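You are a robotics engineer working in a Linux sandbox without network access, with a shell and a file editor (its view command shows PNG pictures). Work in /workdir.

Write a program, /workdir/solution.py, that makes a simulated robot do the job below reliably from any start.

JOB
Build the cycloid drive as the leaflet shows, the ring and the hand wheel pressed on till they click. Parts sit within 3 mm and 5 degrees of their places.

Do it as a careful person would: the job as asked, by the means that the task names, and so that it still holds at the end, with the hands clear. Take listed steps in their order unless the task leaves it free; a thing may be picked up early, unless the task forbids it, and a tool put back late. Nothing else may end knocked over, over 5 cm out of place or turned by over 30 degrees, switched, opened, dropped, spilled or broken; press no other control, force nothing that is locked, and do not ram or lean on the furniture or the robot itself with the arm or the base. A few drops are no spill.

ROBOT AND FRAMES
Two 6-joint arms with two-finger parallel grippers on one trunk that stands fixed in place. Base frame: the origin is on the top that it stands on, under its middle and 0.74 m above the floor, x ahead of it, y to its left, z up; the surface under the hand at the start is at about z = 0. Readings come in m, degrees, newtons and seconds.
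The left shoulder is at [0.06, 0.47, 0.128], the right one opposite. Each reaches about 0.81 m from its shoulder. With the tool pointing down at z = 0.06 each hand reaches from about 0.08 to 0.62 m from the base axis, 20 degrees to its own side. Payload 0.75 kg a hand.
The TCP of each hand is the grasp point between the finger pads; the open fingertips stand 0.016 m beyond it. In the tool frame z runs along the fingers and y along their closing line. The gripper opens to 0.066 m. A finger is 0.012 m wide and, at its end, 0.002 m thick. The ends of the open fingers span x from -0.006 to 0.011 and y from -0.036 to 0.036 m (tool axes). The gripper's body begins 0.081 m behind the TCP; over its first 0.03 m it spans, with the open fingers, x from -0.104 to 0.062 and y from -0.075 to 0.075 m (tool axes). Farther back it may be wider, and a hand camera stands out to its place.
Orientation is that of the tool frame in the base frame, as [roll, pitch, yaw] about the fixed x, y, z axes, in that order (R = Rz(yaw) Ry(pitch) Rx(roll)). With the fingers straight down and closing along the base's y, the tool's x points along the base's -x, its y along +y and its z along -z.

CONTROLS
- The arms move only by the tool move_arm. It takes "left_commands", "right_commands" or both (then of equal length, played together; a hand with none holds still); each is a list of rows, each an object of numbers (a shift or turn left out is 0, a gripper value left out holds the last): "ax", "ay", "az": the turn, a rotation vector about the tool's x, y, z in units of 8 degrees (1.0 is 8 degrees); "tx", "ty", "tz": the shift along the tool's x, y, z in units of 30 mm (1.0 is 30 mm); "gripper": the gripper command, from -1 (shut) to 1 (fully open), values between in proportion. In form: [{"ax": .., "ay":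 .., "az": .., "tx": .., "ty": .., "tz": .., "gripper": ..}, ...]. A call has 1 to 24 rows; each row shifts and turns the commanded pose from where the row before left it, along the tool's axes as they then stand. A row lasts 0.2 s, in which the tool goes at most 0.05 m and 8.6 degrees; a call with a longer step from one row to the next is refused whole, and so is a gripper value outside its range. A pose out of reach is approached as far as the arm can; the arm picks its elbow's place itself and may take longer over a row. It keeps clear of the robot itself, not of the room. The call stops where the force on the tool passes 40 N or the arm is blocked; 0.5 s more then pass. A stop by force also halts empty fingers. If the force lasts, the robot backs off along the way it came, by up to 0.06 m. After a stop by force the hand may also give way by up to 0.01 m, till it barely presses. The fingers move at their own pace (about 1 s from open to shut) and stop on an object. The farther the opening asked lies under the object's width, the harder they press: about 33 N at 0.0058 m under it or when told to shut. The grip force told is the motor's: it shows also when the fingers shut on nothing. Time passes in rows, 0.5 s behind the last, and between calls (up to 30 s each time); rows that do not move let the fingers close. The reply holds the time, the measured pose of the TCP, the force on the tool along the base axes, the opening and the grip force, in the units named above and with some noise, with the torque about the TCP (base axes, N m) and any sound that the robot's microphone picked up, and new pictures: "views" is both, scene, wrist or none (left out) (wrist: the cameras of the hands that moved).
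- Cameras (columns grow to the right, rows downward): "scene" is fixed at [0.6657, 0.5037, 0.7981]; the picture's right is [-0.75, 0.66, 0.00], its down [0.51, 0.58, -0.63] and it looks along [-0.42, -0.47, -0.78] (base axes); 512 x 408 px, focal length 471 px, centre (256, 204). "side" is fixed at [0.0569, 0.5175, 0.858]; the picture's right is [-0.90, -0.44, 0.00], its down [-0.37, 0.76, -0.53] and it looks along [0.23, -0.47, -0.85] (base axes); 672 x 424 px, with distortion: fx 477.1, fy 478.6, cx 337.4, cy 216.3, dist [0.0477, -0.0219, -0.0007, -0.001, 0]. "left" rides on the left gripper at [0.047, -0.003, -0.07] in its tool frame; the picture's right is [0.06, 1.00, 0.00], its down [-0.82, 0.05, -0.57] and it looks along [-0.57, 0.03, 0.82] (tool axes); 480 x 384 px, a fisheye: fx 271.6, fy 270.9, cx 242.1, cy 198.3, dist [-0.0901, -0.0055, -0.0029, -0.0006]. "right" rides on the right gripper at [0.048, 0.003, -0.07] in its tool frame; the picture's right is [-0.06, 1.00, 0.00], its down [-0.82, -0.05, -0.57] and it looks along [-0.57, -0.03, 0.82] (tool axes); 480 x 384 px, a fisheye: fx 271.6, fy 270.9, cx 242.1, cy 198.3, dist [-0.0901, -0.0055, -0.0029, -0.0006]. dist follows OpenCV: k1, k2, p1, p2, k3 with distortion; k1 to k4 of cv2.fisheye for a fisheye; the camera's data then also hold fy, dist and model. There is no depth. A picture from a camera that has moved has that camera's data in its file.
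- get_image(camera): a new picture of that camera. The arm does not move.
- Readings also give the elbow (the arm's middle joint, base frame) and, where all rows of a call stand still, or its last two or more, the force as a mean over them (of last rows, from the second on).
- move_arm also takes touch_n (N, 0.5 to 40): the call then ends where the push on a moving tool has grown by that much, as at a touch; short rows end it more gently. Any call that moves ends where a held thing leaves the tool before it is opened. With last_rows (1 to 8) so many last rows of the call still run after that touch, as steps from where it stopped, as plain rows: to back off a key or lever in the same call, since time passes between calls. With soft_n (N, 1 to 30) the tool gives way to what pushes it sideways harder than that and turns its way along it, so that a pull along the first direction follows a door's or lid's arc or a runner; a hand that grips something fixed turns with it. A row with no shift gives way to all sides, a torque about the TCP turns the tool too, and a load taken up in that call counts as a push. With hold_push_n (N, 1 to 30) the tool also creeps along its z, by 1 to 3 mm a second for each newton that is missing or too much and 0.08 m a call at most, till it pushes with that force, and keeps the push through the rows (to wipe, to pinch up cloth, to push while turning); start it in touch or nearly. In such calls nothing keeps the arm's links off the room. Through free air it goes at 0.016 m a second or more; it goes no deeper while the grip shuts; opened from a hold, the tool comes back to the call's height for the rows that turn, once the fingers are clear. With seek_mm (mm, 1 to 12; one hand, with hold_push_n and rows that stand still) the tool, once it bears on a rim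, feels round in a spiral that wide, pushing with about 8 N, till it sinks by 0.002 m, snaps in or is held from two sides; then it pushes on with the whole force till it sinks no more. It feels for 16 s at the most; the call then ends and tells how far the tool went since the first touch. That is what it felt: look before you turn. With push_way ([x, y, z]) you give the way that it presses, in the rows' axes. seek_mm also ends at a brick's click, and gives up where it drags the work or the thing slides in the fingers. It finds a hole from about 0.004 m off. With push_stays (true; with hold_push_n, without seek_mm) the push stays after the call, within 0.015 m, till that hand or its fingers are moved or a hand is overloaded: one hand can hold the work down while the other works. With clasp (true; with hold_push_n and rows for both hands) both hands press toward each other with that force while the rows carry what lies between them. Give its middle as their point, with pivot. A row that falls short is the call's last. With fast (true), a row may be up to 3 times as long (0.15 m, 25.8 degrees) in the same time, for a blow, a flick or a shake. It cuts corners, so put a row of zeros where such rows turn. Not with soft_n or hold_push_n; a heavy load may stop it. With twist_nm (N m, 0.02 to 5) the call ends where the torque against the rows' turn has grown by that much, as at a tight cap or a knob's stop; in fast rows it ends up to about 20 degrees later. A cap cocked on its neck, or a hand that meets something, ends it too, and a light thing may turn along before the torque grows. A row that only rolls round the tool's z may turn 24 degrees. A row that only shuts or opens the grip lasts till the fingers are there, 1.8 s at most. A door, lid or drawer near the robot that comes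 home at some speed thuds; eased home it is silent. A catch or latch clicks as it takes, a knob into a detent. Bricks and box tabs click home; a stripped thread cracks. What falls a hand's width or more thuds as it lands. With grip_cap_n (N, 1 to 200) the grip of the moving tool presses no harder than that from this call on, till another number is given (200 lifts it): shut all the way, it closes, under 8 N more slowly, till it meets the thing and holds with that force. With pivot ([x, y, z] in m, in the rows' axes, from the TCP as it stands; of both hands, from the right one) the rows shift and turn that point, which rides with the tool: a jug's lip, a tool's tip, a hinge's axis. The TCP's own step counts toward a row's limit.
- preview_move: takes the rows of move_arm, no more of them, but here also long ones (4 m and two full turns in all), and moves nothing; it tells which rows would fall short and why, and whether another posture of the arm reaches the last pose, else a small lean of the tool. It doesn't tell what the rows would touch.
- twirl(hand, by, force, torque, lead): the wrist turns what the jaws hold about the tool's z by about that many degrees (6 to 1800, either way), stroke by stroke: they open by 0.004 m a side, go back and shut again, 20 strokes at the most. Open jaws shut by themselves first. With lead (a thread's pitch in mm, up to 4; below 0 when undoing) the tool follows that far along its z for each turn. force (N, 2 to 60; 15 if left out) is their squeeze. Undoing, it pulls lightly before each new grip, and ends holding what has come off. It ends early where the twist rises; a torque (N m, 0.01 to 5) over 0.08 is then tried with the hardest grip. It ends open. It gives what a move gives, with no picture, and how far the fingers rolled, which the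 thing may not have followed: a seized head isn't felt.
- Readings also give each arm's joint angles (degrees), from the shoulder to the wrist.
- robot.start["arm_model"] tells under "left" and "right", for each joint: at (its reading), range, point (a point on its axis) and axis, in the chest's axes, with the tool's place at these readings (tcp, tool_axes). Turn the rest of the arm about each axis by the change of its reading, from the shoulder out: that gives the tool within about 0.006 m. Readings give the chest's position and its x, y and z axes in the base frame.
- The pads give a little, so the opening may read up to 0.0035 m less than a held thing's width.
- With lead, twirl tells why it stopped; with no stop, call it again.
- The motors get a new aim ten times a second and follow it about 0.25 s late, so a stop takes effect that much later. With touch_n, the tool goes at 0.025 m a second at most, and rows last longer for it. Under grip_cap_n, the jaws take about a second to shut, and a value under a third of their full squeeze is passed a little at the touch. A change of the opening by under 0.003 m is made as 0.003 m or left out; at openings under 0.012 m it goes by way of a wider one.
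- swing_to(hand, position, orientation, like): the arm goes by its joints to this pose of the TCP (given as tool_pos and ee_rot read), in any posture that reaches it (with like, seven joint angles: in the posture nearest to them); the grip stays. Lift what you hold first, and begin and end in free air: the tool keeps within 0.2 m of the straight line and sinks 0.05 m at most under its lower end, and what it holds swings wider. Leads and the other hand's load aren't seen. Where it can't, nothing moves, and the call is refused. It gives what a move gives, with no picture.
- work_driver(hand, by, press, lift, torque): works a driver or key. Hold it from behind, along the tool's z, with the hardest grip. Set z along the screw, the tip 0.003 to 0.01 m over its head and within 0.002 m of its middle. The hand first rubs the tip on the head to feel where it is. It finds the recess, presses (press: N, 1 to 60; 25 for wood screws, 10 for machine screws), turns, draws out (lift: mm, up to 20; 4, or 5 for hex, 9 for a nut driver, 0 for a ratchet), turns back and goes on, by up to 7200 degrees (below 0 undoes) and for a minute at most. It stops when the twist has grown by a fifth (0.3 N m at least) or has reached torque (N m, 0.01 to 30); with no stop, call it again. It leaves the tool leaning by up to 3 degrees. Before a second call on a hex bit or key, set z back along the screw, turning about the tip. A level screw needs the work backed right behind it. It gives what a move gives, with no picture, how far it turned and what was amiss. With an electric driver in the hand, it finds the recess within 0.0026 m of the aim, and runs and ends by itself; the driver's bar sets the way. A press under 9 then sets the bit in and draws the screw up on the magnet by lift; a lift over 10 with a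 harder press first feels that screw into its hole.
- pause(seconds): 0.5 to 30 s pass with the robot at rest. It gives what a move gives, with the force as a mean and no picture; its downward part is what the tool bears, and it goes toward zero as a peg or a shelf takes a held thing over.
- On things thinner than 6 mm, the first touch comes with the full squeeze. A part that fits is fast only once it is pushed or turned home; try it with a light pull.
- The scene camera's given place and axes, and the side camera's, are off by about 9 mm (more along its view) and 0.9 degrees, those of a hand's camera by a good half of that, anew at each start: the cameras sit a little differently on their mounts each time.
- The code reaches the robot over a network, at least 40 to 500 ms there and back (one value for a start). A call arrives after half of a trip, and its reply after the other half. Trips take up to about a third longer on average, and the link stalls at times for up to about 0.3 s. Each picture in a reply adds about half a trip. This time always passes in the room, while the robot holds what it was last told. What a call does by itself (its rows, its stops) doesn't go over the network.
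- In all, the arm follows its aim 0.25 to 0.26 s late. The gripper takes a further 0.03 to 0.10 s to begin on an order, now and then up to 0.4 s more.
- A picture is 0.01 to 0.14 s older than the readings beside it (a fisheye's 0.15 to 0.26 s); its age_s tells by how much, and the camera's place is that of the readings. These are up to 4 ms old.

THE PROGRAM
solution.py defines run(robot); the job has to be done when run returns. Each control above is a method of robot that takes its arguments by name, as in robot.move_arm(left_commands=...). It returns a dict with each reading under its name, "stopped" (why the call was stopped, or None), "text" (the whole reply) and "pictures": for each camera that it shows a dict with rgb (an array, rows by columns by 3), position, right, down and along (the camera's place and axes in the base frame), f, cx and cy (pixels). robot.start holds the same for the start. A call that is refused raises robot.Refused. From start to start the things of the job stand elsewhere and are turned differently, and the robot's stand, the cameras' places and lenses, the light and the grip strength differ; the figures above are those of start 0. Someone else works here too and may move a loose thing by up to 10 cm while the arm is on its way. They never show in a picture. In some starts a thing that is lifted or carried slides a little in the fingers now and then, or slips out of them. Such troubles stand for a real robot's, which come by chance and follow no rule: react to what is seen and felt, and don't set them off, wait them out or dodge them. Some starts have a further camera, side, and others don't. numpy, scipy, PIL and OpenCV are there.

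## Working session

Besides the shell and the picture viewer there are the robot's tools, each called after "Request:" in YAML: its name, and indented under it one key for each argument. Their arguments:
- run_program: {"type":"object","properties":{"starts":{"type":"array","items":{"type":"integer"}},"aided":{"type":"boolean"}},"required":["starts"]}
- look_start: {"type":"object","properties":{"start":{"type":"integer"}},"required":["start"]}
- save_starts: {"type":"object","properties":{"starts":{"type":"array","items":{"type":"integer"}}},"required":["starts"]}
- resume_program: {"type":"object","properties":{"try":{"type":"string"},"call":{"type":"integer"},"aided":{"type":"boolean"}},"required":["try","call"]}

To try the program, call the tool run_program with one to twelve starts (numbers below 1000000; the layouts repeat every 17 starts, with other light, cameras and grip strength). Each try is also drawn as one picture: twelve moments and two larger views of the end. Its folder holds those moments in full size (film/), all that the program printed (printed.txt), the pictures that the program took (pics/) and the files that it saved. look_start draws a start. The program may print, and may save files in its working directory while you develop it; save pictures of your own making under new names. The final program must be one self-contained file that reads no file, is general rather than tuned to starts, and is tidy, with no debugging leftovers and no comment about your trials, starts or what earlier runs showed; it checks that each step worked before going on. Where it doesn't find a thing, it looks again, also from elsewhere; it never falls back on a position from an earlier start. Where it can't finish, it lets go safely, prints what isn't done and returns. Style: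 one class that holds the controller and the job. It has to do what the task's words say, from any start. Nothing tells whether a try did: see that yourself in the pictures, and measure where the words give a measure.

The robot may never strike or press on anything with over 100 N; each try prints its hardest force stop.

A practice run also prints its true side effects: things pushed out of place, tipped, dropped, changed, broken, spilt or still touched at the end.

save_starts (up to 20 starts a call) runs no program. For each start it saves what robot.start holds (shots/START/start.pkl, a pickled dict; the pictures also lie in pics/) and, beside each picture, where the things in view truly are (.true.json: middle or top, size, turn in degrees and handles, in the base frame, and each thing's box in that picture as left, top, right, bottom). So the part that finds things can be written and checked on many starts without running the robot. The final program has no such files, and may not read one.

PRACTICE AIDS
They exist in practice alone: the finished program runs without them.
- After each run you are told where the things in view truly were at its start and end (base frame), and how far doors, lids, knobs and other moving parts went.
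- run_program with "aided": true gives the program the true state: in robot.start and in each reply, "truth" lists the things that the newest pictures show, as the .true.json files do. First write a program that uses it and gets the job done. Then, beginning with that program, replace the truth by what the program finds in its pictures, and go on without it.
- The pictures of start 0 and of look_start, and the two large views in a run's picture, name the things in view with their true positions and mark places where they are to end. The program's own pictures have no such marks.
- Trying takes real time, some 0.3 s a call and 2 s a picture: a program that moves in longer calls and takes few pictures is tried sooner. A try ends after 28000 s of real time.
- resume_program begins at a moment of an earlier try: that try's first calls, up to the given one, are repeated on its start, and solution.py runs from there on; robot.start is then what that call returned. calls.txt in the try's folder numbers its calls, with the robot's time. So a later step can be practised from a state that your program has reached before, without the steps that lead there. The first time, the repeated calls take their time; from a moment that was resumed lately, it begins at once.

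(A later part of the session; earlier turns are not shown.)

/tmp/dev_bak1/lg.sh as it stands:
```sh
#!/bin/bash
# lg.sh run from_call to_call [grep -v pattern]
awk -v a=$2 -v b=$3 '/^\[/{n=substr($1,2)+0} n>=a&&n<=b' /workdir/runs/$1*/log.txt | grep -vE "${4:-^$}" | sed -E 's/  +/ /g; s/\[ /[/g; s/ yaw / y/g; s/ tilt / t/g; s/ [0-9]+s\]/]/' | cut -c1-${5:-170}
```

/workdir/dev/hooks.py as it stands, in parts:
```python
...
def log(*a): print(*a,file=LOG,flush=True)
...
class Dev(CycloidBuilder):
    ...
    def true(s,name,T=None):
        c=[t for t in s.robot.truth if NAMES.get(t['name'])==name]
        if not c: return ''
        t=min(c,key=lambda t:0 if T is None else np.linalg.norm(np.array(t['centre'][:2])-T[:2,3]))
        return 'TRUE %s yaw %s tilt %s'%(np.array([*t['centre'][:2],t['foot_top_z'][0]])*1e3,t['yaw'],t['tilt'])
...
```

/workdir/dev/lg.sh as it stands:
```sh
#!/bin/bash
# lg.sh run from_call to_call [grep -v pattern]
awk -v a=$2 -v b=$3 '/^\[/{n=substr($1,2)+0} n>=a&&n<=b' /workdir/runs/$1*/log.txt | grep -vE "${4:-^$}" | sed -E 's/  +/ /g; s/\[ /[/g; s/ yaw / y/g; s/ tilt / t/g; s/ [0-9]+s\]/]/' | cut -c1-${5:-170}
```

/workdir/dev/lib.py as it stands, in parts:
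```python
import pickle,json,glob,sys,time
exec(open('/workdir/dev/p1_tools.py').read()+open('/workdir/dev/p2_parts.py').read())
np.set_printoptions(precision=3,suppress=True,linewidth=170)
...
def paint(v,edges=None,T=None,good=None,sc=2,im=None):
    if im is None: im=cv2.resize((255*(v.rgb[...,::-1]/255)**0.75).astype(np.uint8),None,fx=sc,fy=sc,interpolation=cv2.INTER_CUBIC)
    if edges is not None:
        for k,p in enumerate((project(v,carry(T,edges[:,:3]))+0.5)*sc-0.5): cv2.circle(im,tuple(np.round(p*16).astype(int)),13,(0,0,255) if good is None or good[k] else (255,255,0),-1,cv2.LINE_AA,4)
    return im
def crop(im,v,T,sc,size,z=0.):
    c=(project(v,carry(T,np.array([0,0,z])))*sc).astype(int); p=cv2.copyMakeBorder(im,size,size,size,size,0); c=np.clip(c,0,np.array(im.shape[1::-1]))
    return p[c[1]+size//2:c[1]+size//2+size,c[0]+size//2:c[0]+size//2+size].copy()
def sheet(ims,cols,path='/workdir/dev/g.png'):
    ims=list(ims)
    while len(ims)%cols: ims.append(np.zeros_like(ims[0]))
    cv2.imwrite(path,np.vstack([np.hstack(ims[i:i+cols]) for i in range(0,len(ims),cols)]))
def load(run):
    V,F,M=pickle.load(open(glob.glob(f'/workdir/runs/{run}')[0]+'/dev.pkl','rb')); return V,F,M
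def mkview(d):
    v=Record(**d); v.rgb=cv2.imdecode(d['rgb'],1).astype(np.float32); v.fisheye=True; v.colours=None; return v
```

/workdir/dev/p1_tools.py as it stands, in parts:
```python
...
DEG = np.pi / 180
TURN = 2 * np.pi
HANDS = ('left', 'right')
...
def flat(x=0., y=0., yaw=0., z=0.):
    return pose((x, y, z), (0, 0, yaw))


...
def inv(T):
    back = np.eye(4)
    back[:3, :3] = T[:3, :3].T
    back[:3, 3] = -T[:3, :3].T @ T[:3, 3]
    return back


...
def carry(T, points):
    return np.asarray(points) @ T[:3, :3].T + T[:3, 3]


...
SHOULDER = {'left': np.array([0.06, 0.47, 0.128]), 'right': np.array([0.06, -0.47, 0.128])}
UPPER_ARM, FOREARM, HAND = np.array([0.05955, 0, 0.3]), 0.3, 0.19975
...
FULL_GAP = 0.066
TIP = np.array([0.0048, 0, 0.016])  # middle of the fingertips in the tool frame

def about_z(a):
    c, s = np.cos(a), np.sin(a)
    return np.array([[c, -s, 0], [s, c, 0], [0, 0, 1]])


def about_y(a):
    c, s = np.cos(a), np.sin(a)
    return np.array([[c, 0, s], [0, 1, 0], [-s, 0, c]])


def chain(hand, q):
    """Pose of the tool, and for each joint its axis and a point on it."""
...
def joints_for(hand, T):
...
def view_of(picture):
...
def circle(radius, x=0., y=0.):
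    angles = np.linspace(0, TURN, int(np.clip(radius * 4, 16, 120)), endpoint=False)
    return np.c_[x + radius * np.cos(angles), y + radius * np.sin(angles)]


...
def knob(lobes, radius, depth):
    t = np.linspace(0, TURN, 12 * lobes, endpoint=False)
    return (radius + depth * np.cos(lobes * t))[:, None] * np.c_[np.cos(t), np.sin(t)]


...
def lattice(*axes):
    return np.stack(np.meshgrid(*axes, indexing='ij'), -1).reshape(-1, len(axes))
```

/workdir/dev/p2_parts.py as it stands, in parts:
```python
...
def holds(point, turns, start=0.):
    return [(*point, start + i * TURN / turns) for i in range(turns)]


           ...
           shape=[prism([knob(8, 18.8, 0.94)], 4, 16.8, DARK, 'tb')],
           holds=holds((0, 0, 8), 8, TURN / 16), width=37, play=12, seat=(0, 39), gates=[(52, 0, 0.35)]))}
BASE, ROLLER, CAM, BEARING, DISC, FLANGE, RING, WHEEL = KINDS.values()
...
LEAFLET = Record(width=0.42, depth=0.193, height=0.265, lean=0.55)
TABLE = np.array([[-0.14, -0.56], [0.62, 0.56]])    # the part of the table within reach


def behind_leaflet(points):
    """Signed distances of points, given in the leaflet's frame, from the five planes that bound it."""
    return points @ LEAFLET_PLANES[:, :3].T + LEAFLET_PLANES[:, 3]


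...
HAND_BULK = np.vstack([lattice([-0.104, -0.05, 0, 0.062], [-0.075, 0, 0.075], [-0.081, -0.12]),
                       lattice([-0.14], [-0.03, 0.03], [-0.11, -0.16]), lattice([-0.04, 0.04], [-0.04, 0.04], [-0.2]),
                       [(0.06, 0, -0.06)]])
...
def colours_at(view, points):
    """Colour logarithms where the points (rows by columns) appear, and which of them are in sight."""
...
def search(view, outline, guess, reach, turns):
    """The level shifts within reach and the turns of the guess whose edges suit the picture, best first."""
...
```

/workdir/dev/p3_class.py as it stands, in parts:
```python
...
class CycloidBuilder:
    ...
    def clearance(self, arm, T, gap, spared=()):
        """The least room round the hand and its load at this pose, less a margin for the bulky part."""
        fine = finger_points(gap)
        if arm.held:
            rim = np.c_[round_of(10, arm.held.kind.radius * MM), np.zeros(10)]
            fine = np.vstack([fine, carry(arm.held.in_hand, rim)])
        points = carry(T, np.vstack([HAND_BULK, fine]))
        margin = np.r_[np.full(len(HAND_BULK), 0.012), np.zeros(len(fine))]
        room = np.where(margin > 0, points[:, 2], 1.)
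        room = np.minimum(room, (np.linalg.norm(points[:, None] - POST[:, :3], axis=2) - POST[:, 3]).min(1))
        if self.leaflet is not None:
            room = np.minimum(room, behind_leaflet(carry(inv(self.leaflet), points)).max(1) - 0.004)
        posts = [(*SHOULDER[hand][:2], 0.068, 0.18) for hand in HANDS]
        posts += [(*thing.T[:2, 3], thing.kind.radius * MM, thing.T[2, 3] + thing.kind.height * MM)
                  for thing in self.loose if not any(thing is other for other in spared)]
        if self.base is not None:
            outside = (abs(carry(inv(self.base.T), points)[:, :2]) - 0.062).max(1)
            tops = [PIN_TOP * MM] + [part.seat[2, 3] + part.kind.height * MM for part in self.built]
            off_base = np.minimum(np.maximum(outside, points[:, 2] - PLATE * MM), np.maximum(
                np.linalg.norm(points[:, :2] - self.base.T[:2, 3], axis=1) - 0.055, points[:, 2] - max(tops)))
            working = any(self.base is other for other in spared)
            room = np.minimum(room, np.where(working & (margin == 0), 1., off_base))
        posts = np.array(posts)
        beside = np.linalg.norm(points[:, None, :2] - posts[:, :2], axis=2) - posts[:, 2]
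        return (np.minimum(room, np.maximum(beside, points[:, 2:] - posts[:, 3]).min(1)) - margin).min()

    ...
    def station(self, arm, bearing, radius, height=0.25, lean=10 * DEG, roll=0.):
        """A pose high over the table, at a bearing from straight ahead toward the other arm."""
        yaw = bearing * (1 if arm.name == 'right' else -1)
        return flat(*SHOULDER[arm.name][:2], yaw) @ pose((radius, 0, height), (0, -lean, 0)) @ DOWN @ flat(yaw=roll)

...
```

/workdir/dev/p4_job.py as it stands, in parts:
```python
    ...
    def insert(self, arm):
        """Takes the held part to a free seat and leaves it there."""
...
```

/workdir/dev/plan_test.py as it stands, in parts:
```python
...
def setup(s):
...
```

```bash
cd /workdir; for s in 2 9 11 15; do echo == $s; grep -hE "INSPECT|DONE (cam|bear|disc|fl|ring|wh)|heard" runs/017_start$s/log.txt | sed -E 's/  +/ /g; s/\[ /[/g; s/ yaw / y/g; s/ tilt / t/g; s/ [0-9]+s\]/]/; s/INSPECT //; s/TRUE //g; s/ t0//g' | cut -c1-120; done; for s in 2 9 11 15; do echo; echo -n "$s: "; grep -hE "lower .* push 5|DONE" runs/017_start$s/log.txt | awk '/lower/{n++} /DONE/{printf "%s:%d ", $4, n; n=0}'; done
```

```text
== 2
[122] roller [-0.4 -0.1 0.6] y-0.0.2
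[148] roller [-0.3 -0.3 0.8] y-0.0.3
[177] roller [0.2 -0.1 0.6] y0.0.1
[206] roller [-0.2 0.4 1. ] y0.0.2
[233] roller [-0.1 -0.4 0.8] y-0.0.2
[260] roller [-0.2 -0.1 0.9] y-0.0.1
[318] roller [0.2 -0. 0.7] y0.0.0
[348] cam [-0.3 -0. 0.3] y-0.7.3
[348] DONE cam False [381. -12. 10.] y-31.0 cam [381. -12. 10.] y-31.0 base [378. -10. 0.] y-36.0
[386] bearing [0.3 0.5 -1.7] y0.0.1
[386] cam None
[386] DONE bearing False [382. -11. 10.] y93.0 cam [382. -11. 10.] y-32.0 base [378. -10. 0.] y-36.0
== 9
[126] roller [-0.2 -0.2 0.8] y-0.0.2
[154] roller [-0. -0.2 1. ] y-0.0.2
[224] roller [-0.4 -0.3 0.8] y-0.0.3
[257] roller [-0.1 -0.4 0.7] y-0.0.3
[291] roller [0.4 0.2 0.9] y-0.0.2
[320] roller [0.3 -0.2 0.7] y0.0.2
[353] roller [0.5 -0.3 0.6] y0.0.2
== 11
[127] roller [0. -0. 0.9] y-0.0.1
[161] roller [-0.2 -0. 0.8] y0.0.1
[189] roller [-0.3 0.1 0.9] y-0.0.2
[219] roller [-0.4 0.2 0.7] y0.0.2
[252] roller [-0. -0.4 0.7] y-0.0.1
[283] roller [-0. 0.4 0.6] y-0.0.1
[325] roller [-0.1 0.1 0.8] y-0.0.0
[373] cam [0.2 -0.2 0.2] y-0.4.6
[373] DONE cam False [330. -88. 10.] y-82.0 cam [330. -88. 10.] y-82.0 base [329. -84. 0.] y-78.0
[421] bearing [0.2 0.7 -2. ] y0.0.2
[421] cam [-0.3 0.4 0.1] y-2.9.1
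[421] DONE bearing False [331. -87. 10.] y-35.0 cam [331. -87. 10.] y-74.0 base [329. -84. 0.] y-78.0
[554] disc [0.2 -0.5 -0.4] y1.0.1
[554] cam [-0.8 -0.2 -0.2] y-0.6.9
[554] DONE disc False [330. -88. 10.] y-77.0 cam [330. -88. 10.] y-72.0 base [330. -84. 0.] y-78.0
[587] flange [-0.3 0.1 -0.1] y-0.2.8
[587] DONE flange False [331. -78. 11.] y161.0 cam [330. -88. 10.] y-75.0 base [329. -84. 0.] y-78.0
[724] ring [0. -0.2 1.6] y-0.1.2
[724] DONE ring False [330. -85. 30.] y-78.0 cam [330. -88. 10.] y-75.0 base [330. -84. 0.] y-78.0
 TEXT 739 heard: snap
[745] ring [-0.2 -0.1 0.9] y0.1.4
[745] DONE ring True [330. -84. 28.] y-78.0 cam [330. -88. 10.] y-75.0 base [330. -84. 0.] y-78.0
 TEXT 783 heard: snap
[789] wheel None
[789] DONE wheel True [329. -85. 40.] y80.0 cam [330. -88. 10.] y-75.0 base [330. -84. 0.] y-78.0
== 15
[117] roller [0.1 0.2 1. ] y0.0.2
[151] roller [0.1 -0. 0.7] y0.0.2
[182] roller [-0. 0.5 0.8] y-0.0.3
[212] roller [0. 0.2 0.9] y-0.0.2
[257] roller [-0. 0.1 0.8] y-0.0.1
[292] roller [-0.1 -0.2 1.1] y-0.0.1
[352] roller [-0.8 -0.2 0.6] y-0.0.3
[382] cam [0.1 -0.1 0.1] y1.5.4
[382] DONE cam False [398. -68. 10.] y85.0 cam [398. -68. 10.] y85.0 base [398. -72. 0.] y91.0
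[414] bearing [1.2 -0.4 -1.2] y0.0.2
[414] cam None
[414] DONE bearing False [399. -68. 10.] y-15.0 cam [399. -68. 10.] y79.0 base [398. -72. 0.] y91.0
[455] disc [1.1 -0.6 0.8] y-1.0.3
[455] cam [-0.3 0.1 0.5] y-2.8.5
[455] DONE disc False [397. -69. 10.] y150.0 cam [398. -69. 10.] y90.0 base [398. -72. 0.] y91.0
[494] flange [1. 0.3 0.1] y0.3.4
[494] DONE flange False [394. -77. 11.] y-29.0 cam [397. -68. 10.] y94.0 base [398. -72. 0.] y91.0
[525] ring [0.2 0.1 2. ] y0.1.5
[525] DONE ring False [398. -72. 30.] y-167.0 cam [397. -68. 10.] y94.0 base [398. -72. 0.] y91.0
 TEXT 542 heard: snap
[548] ring [-0. -0. 0.5] y0.4.5
[548] DONE ring True [398. -72. 28.] y-167.0 cam [397. -68. 10.] y94.0 base [398. -72. 0.] y91.0
 TEXT 577 heard: snap
[583] wheel None
[583] DONE wheel True [398. -72. 40.] y23.0 cam [397. -68. 10.] y99.0 base [398. -72. 0.] y91.0

2: roller:1 roller:1 roller:1 roller:1 roller:1 roller:1 roller:5 cam:1 bearing:3 
9: roller:1 roller:1 roller:6 roller:1 roller:1 roller:1 roller:1 
11: roller:1 roller:1 roller:1 roller:1 roller:1 roller:1 roller:2 cam:2 bearing:4 disc:8 flange:2 ring:10 ring:0 wheel:2 
15: roller:1 roller:1 roller:1 roller:1 roller:2 roller:1 roller:1 cam:1 bearing:2 disc:2 flange:2 ring:1 ring:0 wheel:1 
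```

```bash
cd /workdir; cat > /tmp/q.py <<'E'
import sys; sys.path.insert(0,'dev')
from lib import *
ims=[]
for run in ('017_start15','017_start11'):
    V,F,M=load(run)
    for f in F:
        if f['tag']=='insp' and f['name'] in('bearing','disc','flange','wheel'):
            v=mkview(V[f['view']]); ims.append(cv2.rotate(crop(paint(v,sc=3.2),v,f['T'],3.2,380,0.008),cv2.ROTATE_180))
sheet(ims,4)
E
python3 /tmp/q.py; ls /workdir/dev/*.png /tmp/*.png 2>/dev/null | head -30
```

```text
/tmp/g1.png
/tmp/g2.png
/workdir/dev/g.png
/workdir/dev/m0.png
/workdir/dev/m1.png
```

View /workdir/dev/g.png

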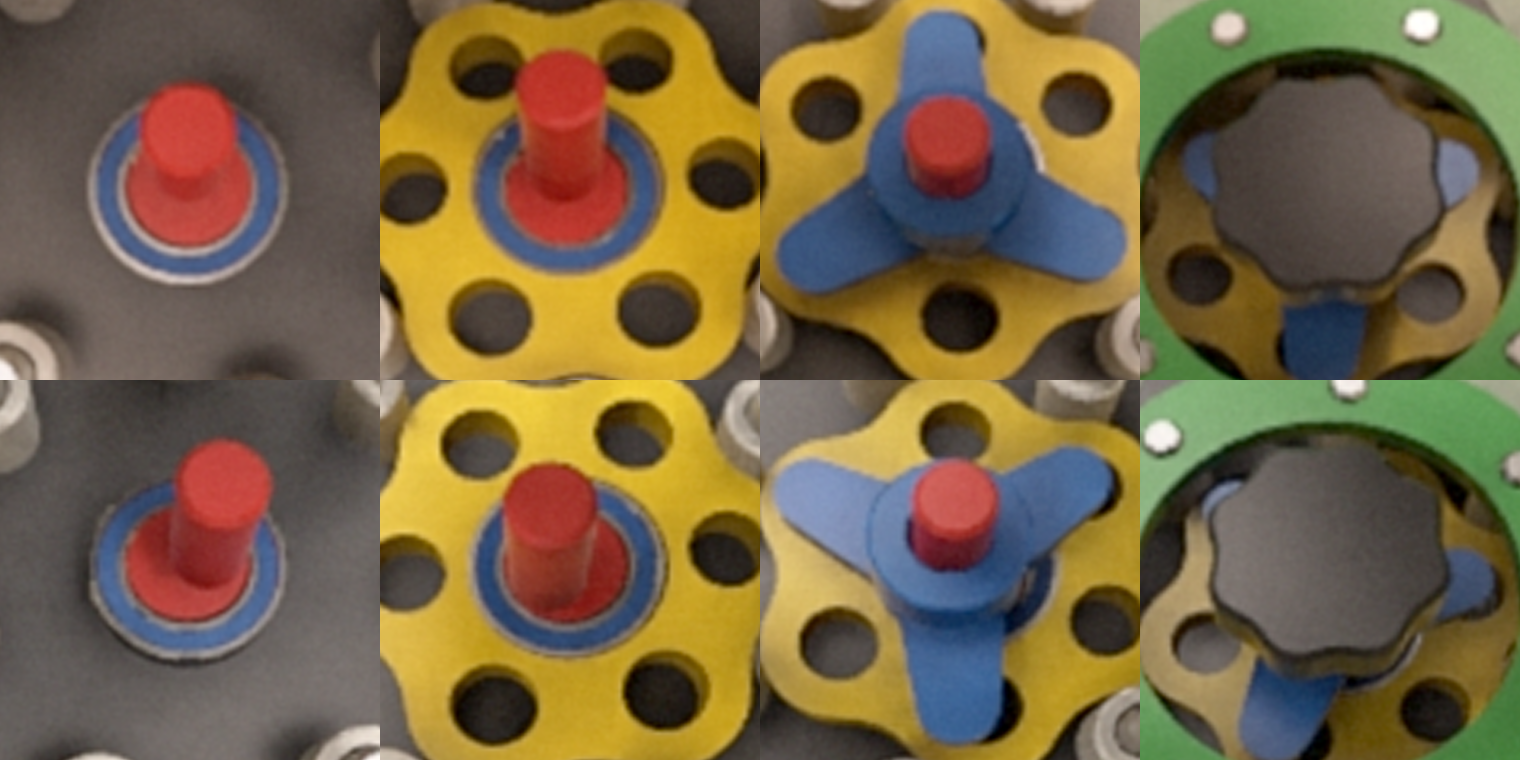

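```bash
cd /workdir; dev/lg.sh 017_start11 600 724 'acc base|settle|^$|push 9' 135 | sed -E 's/fit#[0-9]+ //' | head -28; echo; dev/lg.sh 017_start9 170 224 'acc base|settle|^$|push 9' 135| sed -E 's/fit#[0-9]+ //' | head -18
```

```text
[602] acc ring v144 0.90/425 d [-1.95 0.16 8.96 0.18 0.07 -1.03] [382.3 144.5 9. ] y-10.4 t0.2 TRUE [380. 146. 9.] y-113.0 t0
[604] acc ring v145 0.22/413 d [-0.34 0.03 1.72 -0.01 0.06 0. ] [381.9 144.6 1.7] y-10.4 t0.1 TRUE [380. 146. 9.] y-113.0 t0
[604] picked False 0.066
[604] PICK ring left cost 2.5 [382.2 144.5 8.8] y-10.4 t0.2 lean 14 to [332. -86. 28.]
[607] acc ring v146 0.91/428 d [-1.78 0.42 8.61 0.24 0. -1. ] [382.4 144.7 8.6] y-10.4 t0.2 TRUE [380. 146. 9.] y-113.0 t0
[609] acc ring v147 0.20/413 d [-0.7 -0.02 1.82 -0.02 0.09 0.01] [381.7 144.9 1.8] y-10.3 t0.1 TRUE [380. 146. 9.] y-113.0 t0
[609] picked False 0.066
[609] PICK ring left cost 2.5 [382.3 144.8 8.5] y-10.4 t0.2 lean 14 to [332. -86. 28.]
[612] acc ring v148 0.90/423 d [-2.21 0.09 8.5 0.2 0.1 -1.1 ] [382. 144.7 8.5] y-10.5 t0.2 TRUE [380. 146. 9.] y-113.0 t0
[614] acc ring v149 0.21/416 d [-0.16 -0.12 1.66 0.03 0.1 -0.06] [381.8 144.7 1.7] y-10.5 t0.1 TRUE [380. 146. 9.] y-113.0 t0
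[614] picked False 0.066
[614] PICK ring left cost 2.5 [382. 144.8 8.4] y-10.5 t0.2 lean 14 to [332. -86. 28.]
[617] acc ring v150 0.90/427 d [-1.48 0.05 8.68 0.24 0. -1.11] [382.4 144.6 8.7] y-10.5 t0.2 TRUE [380. 146. 9.] y-113.0 t0
[619] acc ring v151 0.20/414 d [-0.64 0.04 1.47 0.02 0.08 0.04] [381.7 144.8 1.5] y-10.4 t0.1 TRUE [380. 146. 9.] y-113.0 t0
[619] picked False 0.066
[619] PICK ring left cost 2.5 [382.3 144.6 8.6] y-10.5 t0.3 lean 14 to [332. -86. 28.]
[622] acc ring v152 0.91/428 d [-2.02 0.42 8.31 0.25 0.1 -1.1 ] [382.2 144.9 8.3] y-10.5 t0.3 TRUE [380. 146. 9.] y-113.0 t0
[624] acc ring v153 0.21/414 d [-0.33 -0.3 1.52 0.03 0.07 0.07] [381.8 144.7 1.5] y-10.4 t0.1 TRUE [380. 146. 9.] y-113.0 t0
[624] picked False 0.066
[624] PICK ring left cost 2.5 [382.2 144.9 8.2] y-10.5 t0.3 lean 14 to [332. -86. 28.]
[627] acc ring v154 0.90/425 d [-0. -0.21 -0.42 0.29 0.1 -1.04] [382. 144.6 8.6] y-10.4 t0.3 TRUE [380. 146. 9.] y-113.0 t0
[629] acc ring v155 0.91/407 d [-0.11 0.2 0.04 0.22 0.03 -0.09] [382.4 144.4 9. ] y-10.5 t0.2 TRUE [380. 146. 9.] y-113.0 t0
[634] acc ring v156 0.89/351 d [-0.1 0.01 0.49 0.17 -0.06 0.06] [382.5 144.3 9.5] y-10.4 t0.2 TRUE [380. 146. 9.] y-113.0 t0
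[636] held ring v157 0.90/314 d [1.61 1.54 0.15 0. -0.15 2.39] [384.4 145.4 9.7] y-8.0 t0.3 TRUE [382. 147. 9.] y-111.0 t0
[637] picked True 0.0165
[640] held ring v158 0.84/314 d [-0.07 0.04 -0.11 -0.09 0.11 -0.28] [331.3 -85.8 64.5] y23.9 t0.1 TRUE [328. -84. 63.] y-79.0 t
[642] held ring v159 0.85/314 d [0.01 -0.04 -0. 0.1 0.08 -0.04] [333.7 -87.1 42.7] y24.0 t0.3 TRUE [331. -85. 41.] y-79.0 t0
[646] lower ring push 5: [-0.1 -1.5 0.9] y0.1 t0.6 [-0.1, -0.1, 2.4]

[170] held roller v49 0.77/56 d [-0.18 -0.14 0.19 -0.2 -0.03 0. ] [173.3 -7. 48.3] y-41.2 t0.5 TRUE [172. -4. 47.] y-97.0 t2
[172] held roller v50 0.82/57 d [0.02 -0.01 0.09 -0.04 -0.21 0. ] [174.9 -6.5 39.8] y-41.5 t0.3 TRUE [173. -4. 39.] y-98.0 t1
[173] lower roller push 5: [0.9 -1. 0.2] y0.1 t0.4 [-0.8, 0.9, 5.7]
[179] held roller v51 0.74/57 d [-0.17 0. 0.27 0.26 0.12 0. ] [173.9 -6.5 38.3] y-41.3 t0.4 TRUE [172. -4. 37.] y-97.0 t2
[181] lower roller push 5: [2.1 -1.3 1.4] y0.1 t0.6 [-1.0, -0.1, 5.5]
[186] held roller v52 0.77/57 d [-0.02 0.02 -0.03 -0.01 0.27 0. ] [174.5 -7.4 39.3] y-41.2 t0.2 TRUE [173. -5. 38.] y-97.0 t2
[191] lower roller push 5: [2. -1.2 1.1] y-0.2 t0.5 [-0.1, -1.2, 7.1]
[196] held roller v53 0.77/57 d [-0.11 -0.02 0.16 -0.01 0.48 -0. ] [174.6 -6.2 38.2] y-41.2 t1.1 TRUE [173. -4. 37.] y-97.0 t3
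[200] lower roller push 5: [1.7 -1.2 1.1] y0.1 t0.8 [0.4, -1.1, 6.1]
[205] held roller v54 0.76/58 d [-0.04 -0.03 0.03 -0.14 0.06 -0. ] [175.1 -6.3 38.9] y-41.2 t0.6 TRUE [173. -4. 37.] y-97.0 t2
[206] lower roller push 5: [1.7 -0.8 0.7] y-0.1 t0.9 [0.3, -0.1, 6.3]
[211] held roller v55 0.81/58 d [-0.48 -0.24 0.18 -1.82 3.24 0. ] [173.2 -5.8 38.5] y-41.5 t3.7 TRUE [172. -3. 37.] y-98.0 t6
[217] lower roller push 5: [0.2 -0. -4.6] y-0.1 t0.4 [0.1, -0.9, -0.1]
[220] lower roller push 3: [-0.3 -0.2 1.3] y-0.2 t0.3 [0.1, 0.8, 4.7]
[224] insp roller v56 0.79/39 d [-0.35 -0.26 0.83 0.18 -0.2 -0. ] [174.2 -6.5 10.7] y-41.3 t0.3 TRUE [172. -4. 10.] y-97.0 t0
[224] INSPECT roller [-0.4 -0.3 0.8] y-0.0 t0.3
[224] DONE roller False TRUE [172. -4. 10.] y-97.0 t0 cam TRUE [203. -292. 0.] y123.0 t0 base TRUE [198. -41. 0.] y-81.0 t0
[224] CHECKPOINT
```

```bash
cd /workdir; dev/lg.sh 017_start11 640 720 '^$|push 9' 135 | sed -E 's/fit#[0-9]+ //' | head -32; cat > /tmp/q.py <<'E'
import sys; sys.path.insert(0,'dev')
from lib import *
import re
for run in glob.glob('runs/017*'):
    for l in open(run+'/log.txt'):
        m=re.search(r'held (\w+).*tilt ([\d.]+) TRUE.*tilt (\d+)',l)
        if m and m[1] in('roller',): print(m[2]+'/'+m[3],end=' ')
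    print()
E
python3 /tmp/q.py
```

```text
[640] held ring v158 0.84/314 d [-0.07 0.04 -0.11 -0.09 0.11 -0.28] [331.3 -85.8 64.5] y23.9 t0.1 TRUE [328. -84. 63.] y-79.0 t
[640] acc base v158 0.68/106 d [0.5 0.96 0.31 -0.04 0.09 0.02] [332.9 -86.3 0.3] y-78.5 t0.1 TRUE [329. -84. 0.] y-78.0 t0
[641] settle True 1 [-0.03 0.46 1.08] [0.32 -0.32 -0.27]
[642] held ring v159 0.85/314 d [0.01 -0.04 -0. 0.1 0.08 -0.04] [333.7 -87.1 42.7] y24.0 t0.3 TRUE [331. -85. 41.] y-79.0 t0
[642] acc base v159 0.73/67 d [0.45 -0.07 0.01 -0.11 0.11 -0.03] [332.9 -86.7 0. ] y-78.5 t0.2 TRUE [329. -84. 0.] y-78.0 t0
[645] settle True 3 [0.08 -0.11 -0.67] [0.03 -0.08 0.04]
[646] lower ring push 5: [-0.1 -1.5 0.9] y0.1 t0.6 [-0.1, -0.1, 2.4]
[649] settle True 1 [0.02 0.17 0.3 ] [-0.24 0.06 -0.06]
[650] held ring v160 0.87/314 d [-0. 0.04 -0.11 0.57 -0.42 0.03] [333. -86.7 39.4] y24.3 t0.5 TRUE [330. -85. 38.] y-78.0 t1
[650] acc base v160 0.70/61 d [0.2 -0.26 0.18 -0.13 0.09 0.01] [332.7 -86.8 0.2] y-78.5 t0.2 TRUE [329. -84. 0.] y-78.0 t0
[650] settle True 0 [0.21 0.13 0.22] [0.47 -0.11 -0.05]
[651] lower ring push 5: [0.9 -1.6 0.8] y0.1 t0.5 [-0.2, -0.6, 1.9]
[654] settle True 1 [0.43 0.52 0.82] [-0.1 0.09 -0.01]
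[655] held ring v161 0.87/315 d [0.1 0.08 0.16 0.4 -0.59 0.07] [333.3 -86.3 40.4] y24.4 t0.6 TRUE [330. -85. 39.] y-78.0 t1
[655] acc base v161 0.77/60 d [0. 0.01 0.15 -0.17 0.11 0.01] [332.9 -86.6 0.2] y-78.5 t0.2 TRUE [329. -84. 0.] y-78.0 t0
[656] settle True 1 [-0.11 -0.1 -0.98] [0.28 -0.32 0.18]
[657] lower ring push 5: [0.3 -1.8 0.9] y0.2 t0.6 [0.3, -0.9, 1.7]
[660] settle True 1 [0.82 -0.55 0.1 ] [0.1 -0.45 0.03]
[661] held ring v162 0.88/314 d [0.03 -0.03 0.18 0.2 -0.32 0.13] [333.9 -87.8 39.2] y24.5 t0.8 TRUE [331. -86. 38.] y-78.0 t1
[661] acc base v162 0.77/60 d [-0.03 -0.02 0.25 -0.19 0.12 -0.02] [332.9 -86.6 0.3] y-78.5 t0.2 TRUE [329. -84. 0.] y-78.0 t0
[666] settle False 5 [0.34 0.2 -0.33] [0.15 -0.12 0.09]
[667] lower ring push 5: [0.4 -1.5 0.7] y0.2 t0.4 [0.0, 0.1, 1.6]
[671] settle True 1 [0.87 0.13 -1.07] [0.02 0.05 0.07]
[672] held ring v163 0.88/314 d [0.14 0.12 0.17 0.53 -0.94 0.15] [334.7 -86.2 38.2] y24.6 t1.1 TRUE [332. -84. 36.] y-78.0 t1
[672] acc base v163 0.76/58 d [0.02 -0.02 0.14 -0.04 0.15 -0.02] [332.9 -86.6 0.1] y-78.5 t0.2 TRUE [329. -84. 0.] y-78.0 t0
[674] settle True 2 [0.18 -0.06 -0.18] [0.35 -0.54 0.03]
[675] lower ring push 5: [-0.3 -1. 0.8] y-0.0 t0.6 [-0.1, -1.2, 1.5]
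[678] settle True 1 [0.14 -0.25 0.18] [-0.19 0.51 -0.15]
[679] held ring v164 0.88/312 d [0.05 0.06 0.21 0.45 -0.74 0.14] [333.1 -86.1 39.5] y24.3 t0.7 TRUE [330. -85. 38.] y-78.0 t1
[679] acc base v164 0.67/61 d [-0.13 0.01 0.32 -0.02 0.07 -0.02] [332.9 -86.5 0.3] y-78.5 t0.1 TRUE [330. -84. 0.] y-78.0 t0
[680] settle True 1 [0.17 0.35 0.05] [0.1 -0.22 0.15]
[681] lower ring push 5: [-0.3 -0.3 -0.1] y0.0 t0.5 [-2.4, 3.6, -1.3]
0.7/0 0.3/1 0.4/1 0.7/0 0.8/1 0.5/1 0.6/0 0.1/1 0.2/1 1.1/0 0.1/1 0.5/1 1.1/0 0.4/1 0.8/1 0.5/7 1.2/0 0.3/1 0.7/1 0.7/0 0.3/1 0.9/0 0.8/1 0.9/0 

1.3/0 0.2/2 0.3/1 1.1/0 0.5/1 0.2/1 1.4/0 0.5/2 0.3/1 0.4/2 0.2/2 1.1/3 0.6/2 3.7/6 0.5/0 0.1/1 0.9/1 1.1/0 0.2/1 0.5/2 1.2/0 0.4/1 0.1/1 0.3/0 0.5/0 0.5/1 

1.0/0 0.4/1 0.7/2 1.1/0 0.6/1 0.1/1 0.4/0 0.4/1 0.6/1 1.1/0 0.6/1 0.4/1 0.7/0 0.5/1 0.1/1 0.7/0 0.1/1 0.2/1 0.2/0 0.4/0 0.9/1 3.1/2 2.6/3 0.8/3 0.6/6 
0.6/0 0.0/0 0.2/0 1.1/0 0.1/1 0.2/1 1.1/0 0.7/1 0.3/1 1.2/0 0.7/1 1.0/2 0.9/0 0.3/1 0.2/0 1.0/1 0.8/1 0.3/0 1.7/0 1.6/2 0.2/1 3.0/4 
```

```bash
cd /workdir; python3 - <<'E'
import json,glob
known={'drive base','roller','eccentric cam','cam bearing','lobed disc','output flange','pin ring','hand wheel','disc rest','ring rest'}
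for s in range(17):
    seen={}
    for f in glob.glob(f'shots/{s}/pics/*.true.json'):
        for t in json.load(open(f))['things']:
            if t['name'] not in known: seen[t['name']]=t['centre'][:2]
    print(s,seen)
import pickle
for f in sorted(glob.glob('runs/0*/dev.pkl')):
    try:
        V=pickle.load(open(f,'rb'))[0]; seen={t['name']:t['centre'][:2] for v in V for t in (v.get('truth') or []) if t['name'] not in known}
        if seen: print(f[5:16],seen)
    except Exception as e: pass
E
grep -h "picked False" -B2 runs/017*/log.txt | grep -E "PICK (roller|bearing|flange|wheel)" | cut -c1-150
```

```text
0 {}
1 {'leaflet': [0.488, -0.081]}
2 {}
3 {}
4 {'leaflet': [0.538, -0.034]}
5 {'leaflet': [0.526, 0.038]}
6 {'leaflet': [0.574, -0.063]}
7 {'leaflet': [0.591, -0.005]}
8 {'leaflet': [0.49, -0.016]}
9 {}
10 {'leaflet': [0.54, -0.016]}
11 {}
12 {}
13 {'leaflet': [0.535, -0.046]}
14 {'leaflet': [0.529, 0.013]}
15 {}
16 {}
009_start0/ {'leaflet': [0.589, 0.005], 'sample spool': [0.14, 0.755]}
009_start5/ {'leaflet': [0.526, 0.038], 'sample spool': [0.09, 0.755]}
010_start1/ {'leaflet': [0.488, -0.081]}
010_start6/ {'leaflet': [0.574, -0.063], 'sample spool': [0.14, 0.705]}
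013_start1/ {'leaflet': [0.488, -0.081]}
014_start1/ {'leaflet': [0.488, -0.081]}
017_start11 {'leaflet': [0.575, -0.103], 'sample spool': [0.14, 0.705]}
017_start15 {'sample spool': [0.14, 0.705], 'leaflet': [0.59, 0.045]}
017_start2/ {'leaflet': [0.584, -0.047], 'sample spool': [0.14, 0.705]}
017_start3/ {'leaflet': [0.581, -0.001], 'sample spool': [0.14, 0.755]}
017_start4/ {'leaflet': [0.538, -0.034], 'sample spool': [0.09, 0.755]}
017_start5/ {'leaflet': [0.526, 0.038], 'sample spool': [0.09, 0.755]}
017_start7/ {'leaflet': [0.591, -0.005]}
017_start9/ {'leaflet': [0.582, -0.152], 'sample spool': [0.14, 0.705]}
```

```bash
cd /workdir; python3 - <<'E'
p='/workdir/dev/p1_tools.py'; s=open(p).read()
s=s.replace("TIP = np.array([0.0048, 0, 0.016])","TIP = np.array([0.0043, 0, 0.016])")
s=s.replace("""    t = np.linspace(0, TURN, 12 * lobes, endpoint=False)
    return (radius + depth * np.cos(lobes * t))""","""    t = np.linspace(0, TURN, 12 * lobes, endpoint=False)
    return (radius - depth * np.cos(lobes * t))""")
open(p,'w').write(s)
p='/workdir/dev/p2_parts.py'; s=open(p).read()
s=s.replace("holds=holds((0, 0, 8), 8, TURN / 16), width=37","holds=holds((0, 0, 8), 8), width=37")
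s=s.replace("seat=(0, 39), gates=[(52, 0, 0.35)]","seat=(0, 40), gates=[(52, 0, 0.35)]")
s=s.replace("TABLE = np.array([[-0.14, -0.56], [0.62, 0.56]])    # the part of the table within reach\n","""TABLE = np.array([[-0.14, -0.56], [0.62, 0.56]])    # the part of the table within reach
ASIDE = 0.575                                       # farther to the side than this there may be a wall
""")
open(p,'w').write(s)
p='/workdir/dev/p3_class.py'; s=open(p).read()
s=s.replace("""        points = carry(T, np.vstack([HAND_BULK, fine]))
        margin = np.r_[np.full(len(HAND_BULK), 0.012), np.zeros(len(fine))]
        room = np.where(margin > 0, points[:, 2], 1.)
""","""        waist, lean = joints_for(arm.name, T)[:2]
        elbow = SHOULDER[arm.name] + about_z(waist) @ about_y(lean)[:, 2] * UPPER_ARM[2]
        points = np.vstack([elbow, carry(T, HAND_BULK), carry(T, fine)])
        margin = np.r_[np.full(1 + len(HAND_BULK), 0.012), np.zeros(len(fine))]
        room = np.minimum(np.where(margin > 0, points[:, 2], 1.), ASIDE - abs(points[:, 1]))
""")
s=s.replace("""            room = np.minimum(room, behind_leaflet(carry(inv(self.leaflet), points)).max(1) - 0.004)
""","""            distances = behind_leaflet(carry(inv(self.leaflet), points))
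            room = np.min([room, distances.max(1) - 0.004, -distances[:, 1]], 0)
""")
open(p,'w').write(s)
E
cat > /tmp/cov.py <<'E'
import sys; sys.path.insert(0,'/workdir/dev')
from plan_test import *
b=setup(1); b.leaflet=flat(0.39,-0.08,0); b.loose=[]
start=pickle.load(open('/workdir/shots/1/start.pkl','rb'))
xs=np.arange(-0.14,0.6,0.005); ys=np.arange(-0.56,0.56,0.005); P=lattice(xs,ys,[0.01]).reshape(len(xs),len(ys),3); n=0
for arm in b.arms:
  last=None
  for bearing,radius,lean in eval(sys.argv[1]):
    T=b.station(arm,bearing*DEG,radius,lean=lean*DEG); v=view_of(start['pictures'][arm.name]); v.hand=arm.name; v.mount=arm.mount; v.T=T@v.mount; v.gap=0.066
    q=joints_for(arm.name,T)
    path=min(b.clearance(arm,chain(arm.name,x)[0],0.066) for x in np.linspace(q if last is None else last,q,10)); last=q
    if arm.name=='right': print(bearing,radius,lean,(q/DEG).round(),'room %.3f path %.3f'%(b.clearance(arm,T,0.066),path))
    _,seen=colours_at(v,P); eye=v.T[:3,3]; seen&=np.linalg.norm(P[...,:2]-eye[:2],axis=2)<1.3*eye[2]
    n=n+cv2.erode(seen.astype(np.uint8),np.ones((7,7)))
im=cv2.applyColorMap((n.clip(0,5)*50).astype(np.uint8),cv2.COLORMAP_JET); im[n==0]=0; im=cv2.resize(im,None,fx=3,fy=3,interpolation=0)
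def px(x,y): return int((y+0.56)*600),int((x+0.14)*600)
for s in range(17):
    for t in setup(s).loose: cv2.circle(im,px(*t.T[:2,3]),2,(255,255,255),-1)
for h in HANDS: cv2.circle(im,px(*SHOULDER[h][:2]),int(0.105*600),(255,255,255),1)
cv2.imwrite('/workdir/dev/g.png',im[::-1,::-1])
E
python3 /tmp/cov.py "((20,.3,10),(55,.42,10),(80,.42,10),(112,.3,-8),(72,.27,-12),(32,.24,-15))"
```

```text
20 0.3 10 [ 20. -18. 105.   0.  83.  -0.] room 0.062 path 0.062
55 0.42 10 [55.  5. 80.  0. 85. -0.] room 0.115 path 0.061
80 0.42 10 [80.  5. 80. -0. 85. -0.] room 0.115 path 0.115
112 0.3 -8 [112.  -6.  93.   0. 101.   0.] room 0.012 path -0.002
72 0.27 -12 [ 72.  -9.  97.  -0. 104.  -0.] room 0.048 path 0.011
32 0.24 -15 [ 32. -13. 101.  -0. 107.  -0.] room 0.058 path 0.047
```

View /workdir/dev/g.png

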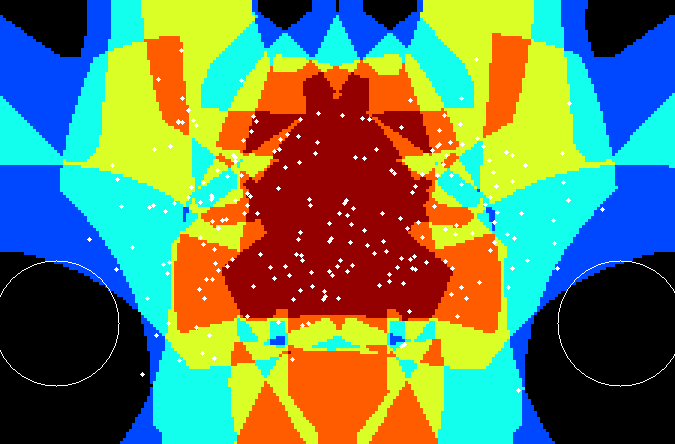

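```bash
cd /workdir; python3 /tmp/cov.py "((20,.3,10),(55,.42,10),(78,.42,10),(70,.24,-18),(120,.21,-20),(30,.2,-20))"
```

```text
20 0.3 10 [ 20. -18. 105.   0.  83.  -0.] room 0.062 path 0.062
55 0.42 10 [55.  5. 80.  0. 85. -0.] room 0.115 path 0.061
78 0.42 10 [78.  5. 80. -0. 85. -0.] room 0.119 path 0.115
70 0.24 -18 [ 70. -11. 100.  -0. 109.   0.] room 0.040 path 0.040
120 0.21 -20 [120. -15. 104.  -0. 111.   0.] room 0.025 path 0.023
30 0.2 -20 [ 30. -17. 106.  -0. 111.  -0.] room 0.049 path 0.011
```

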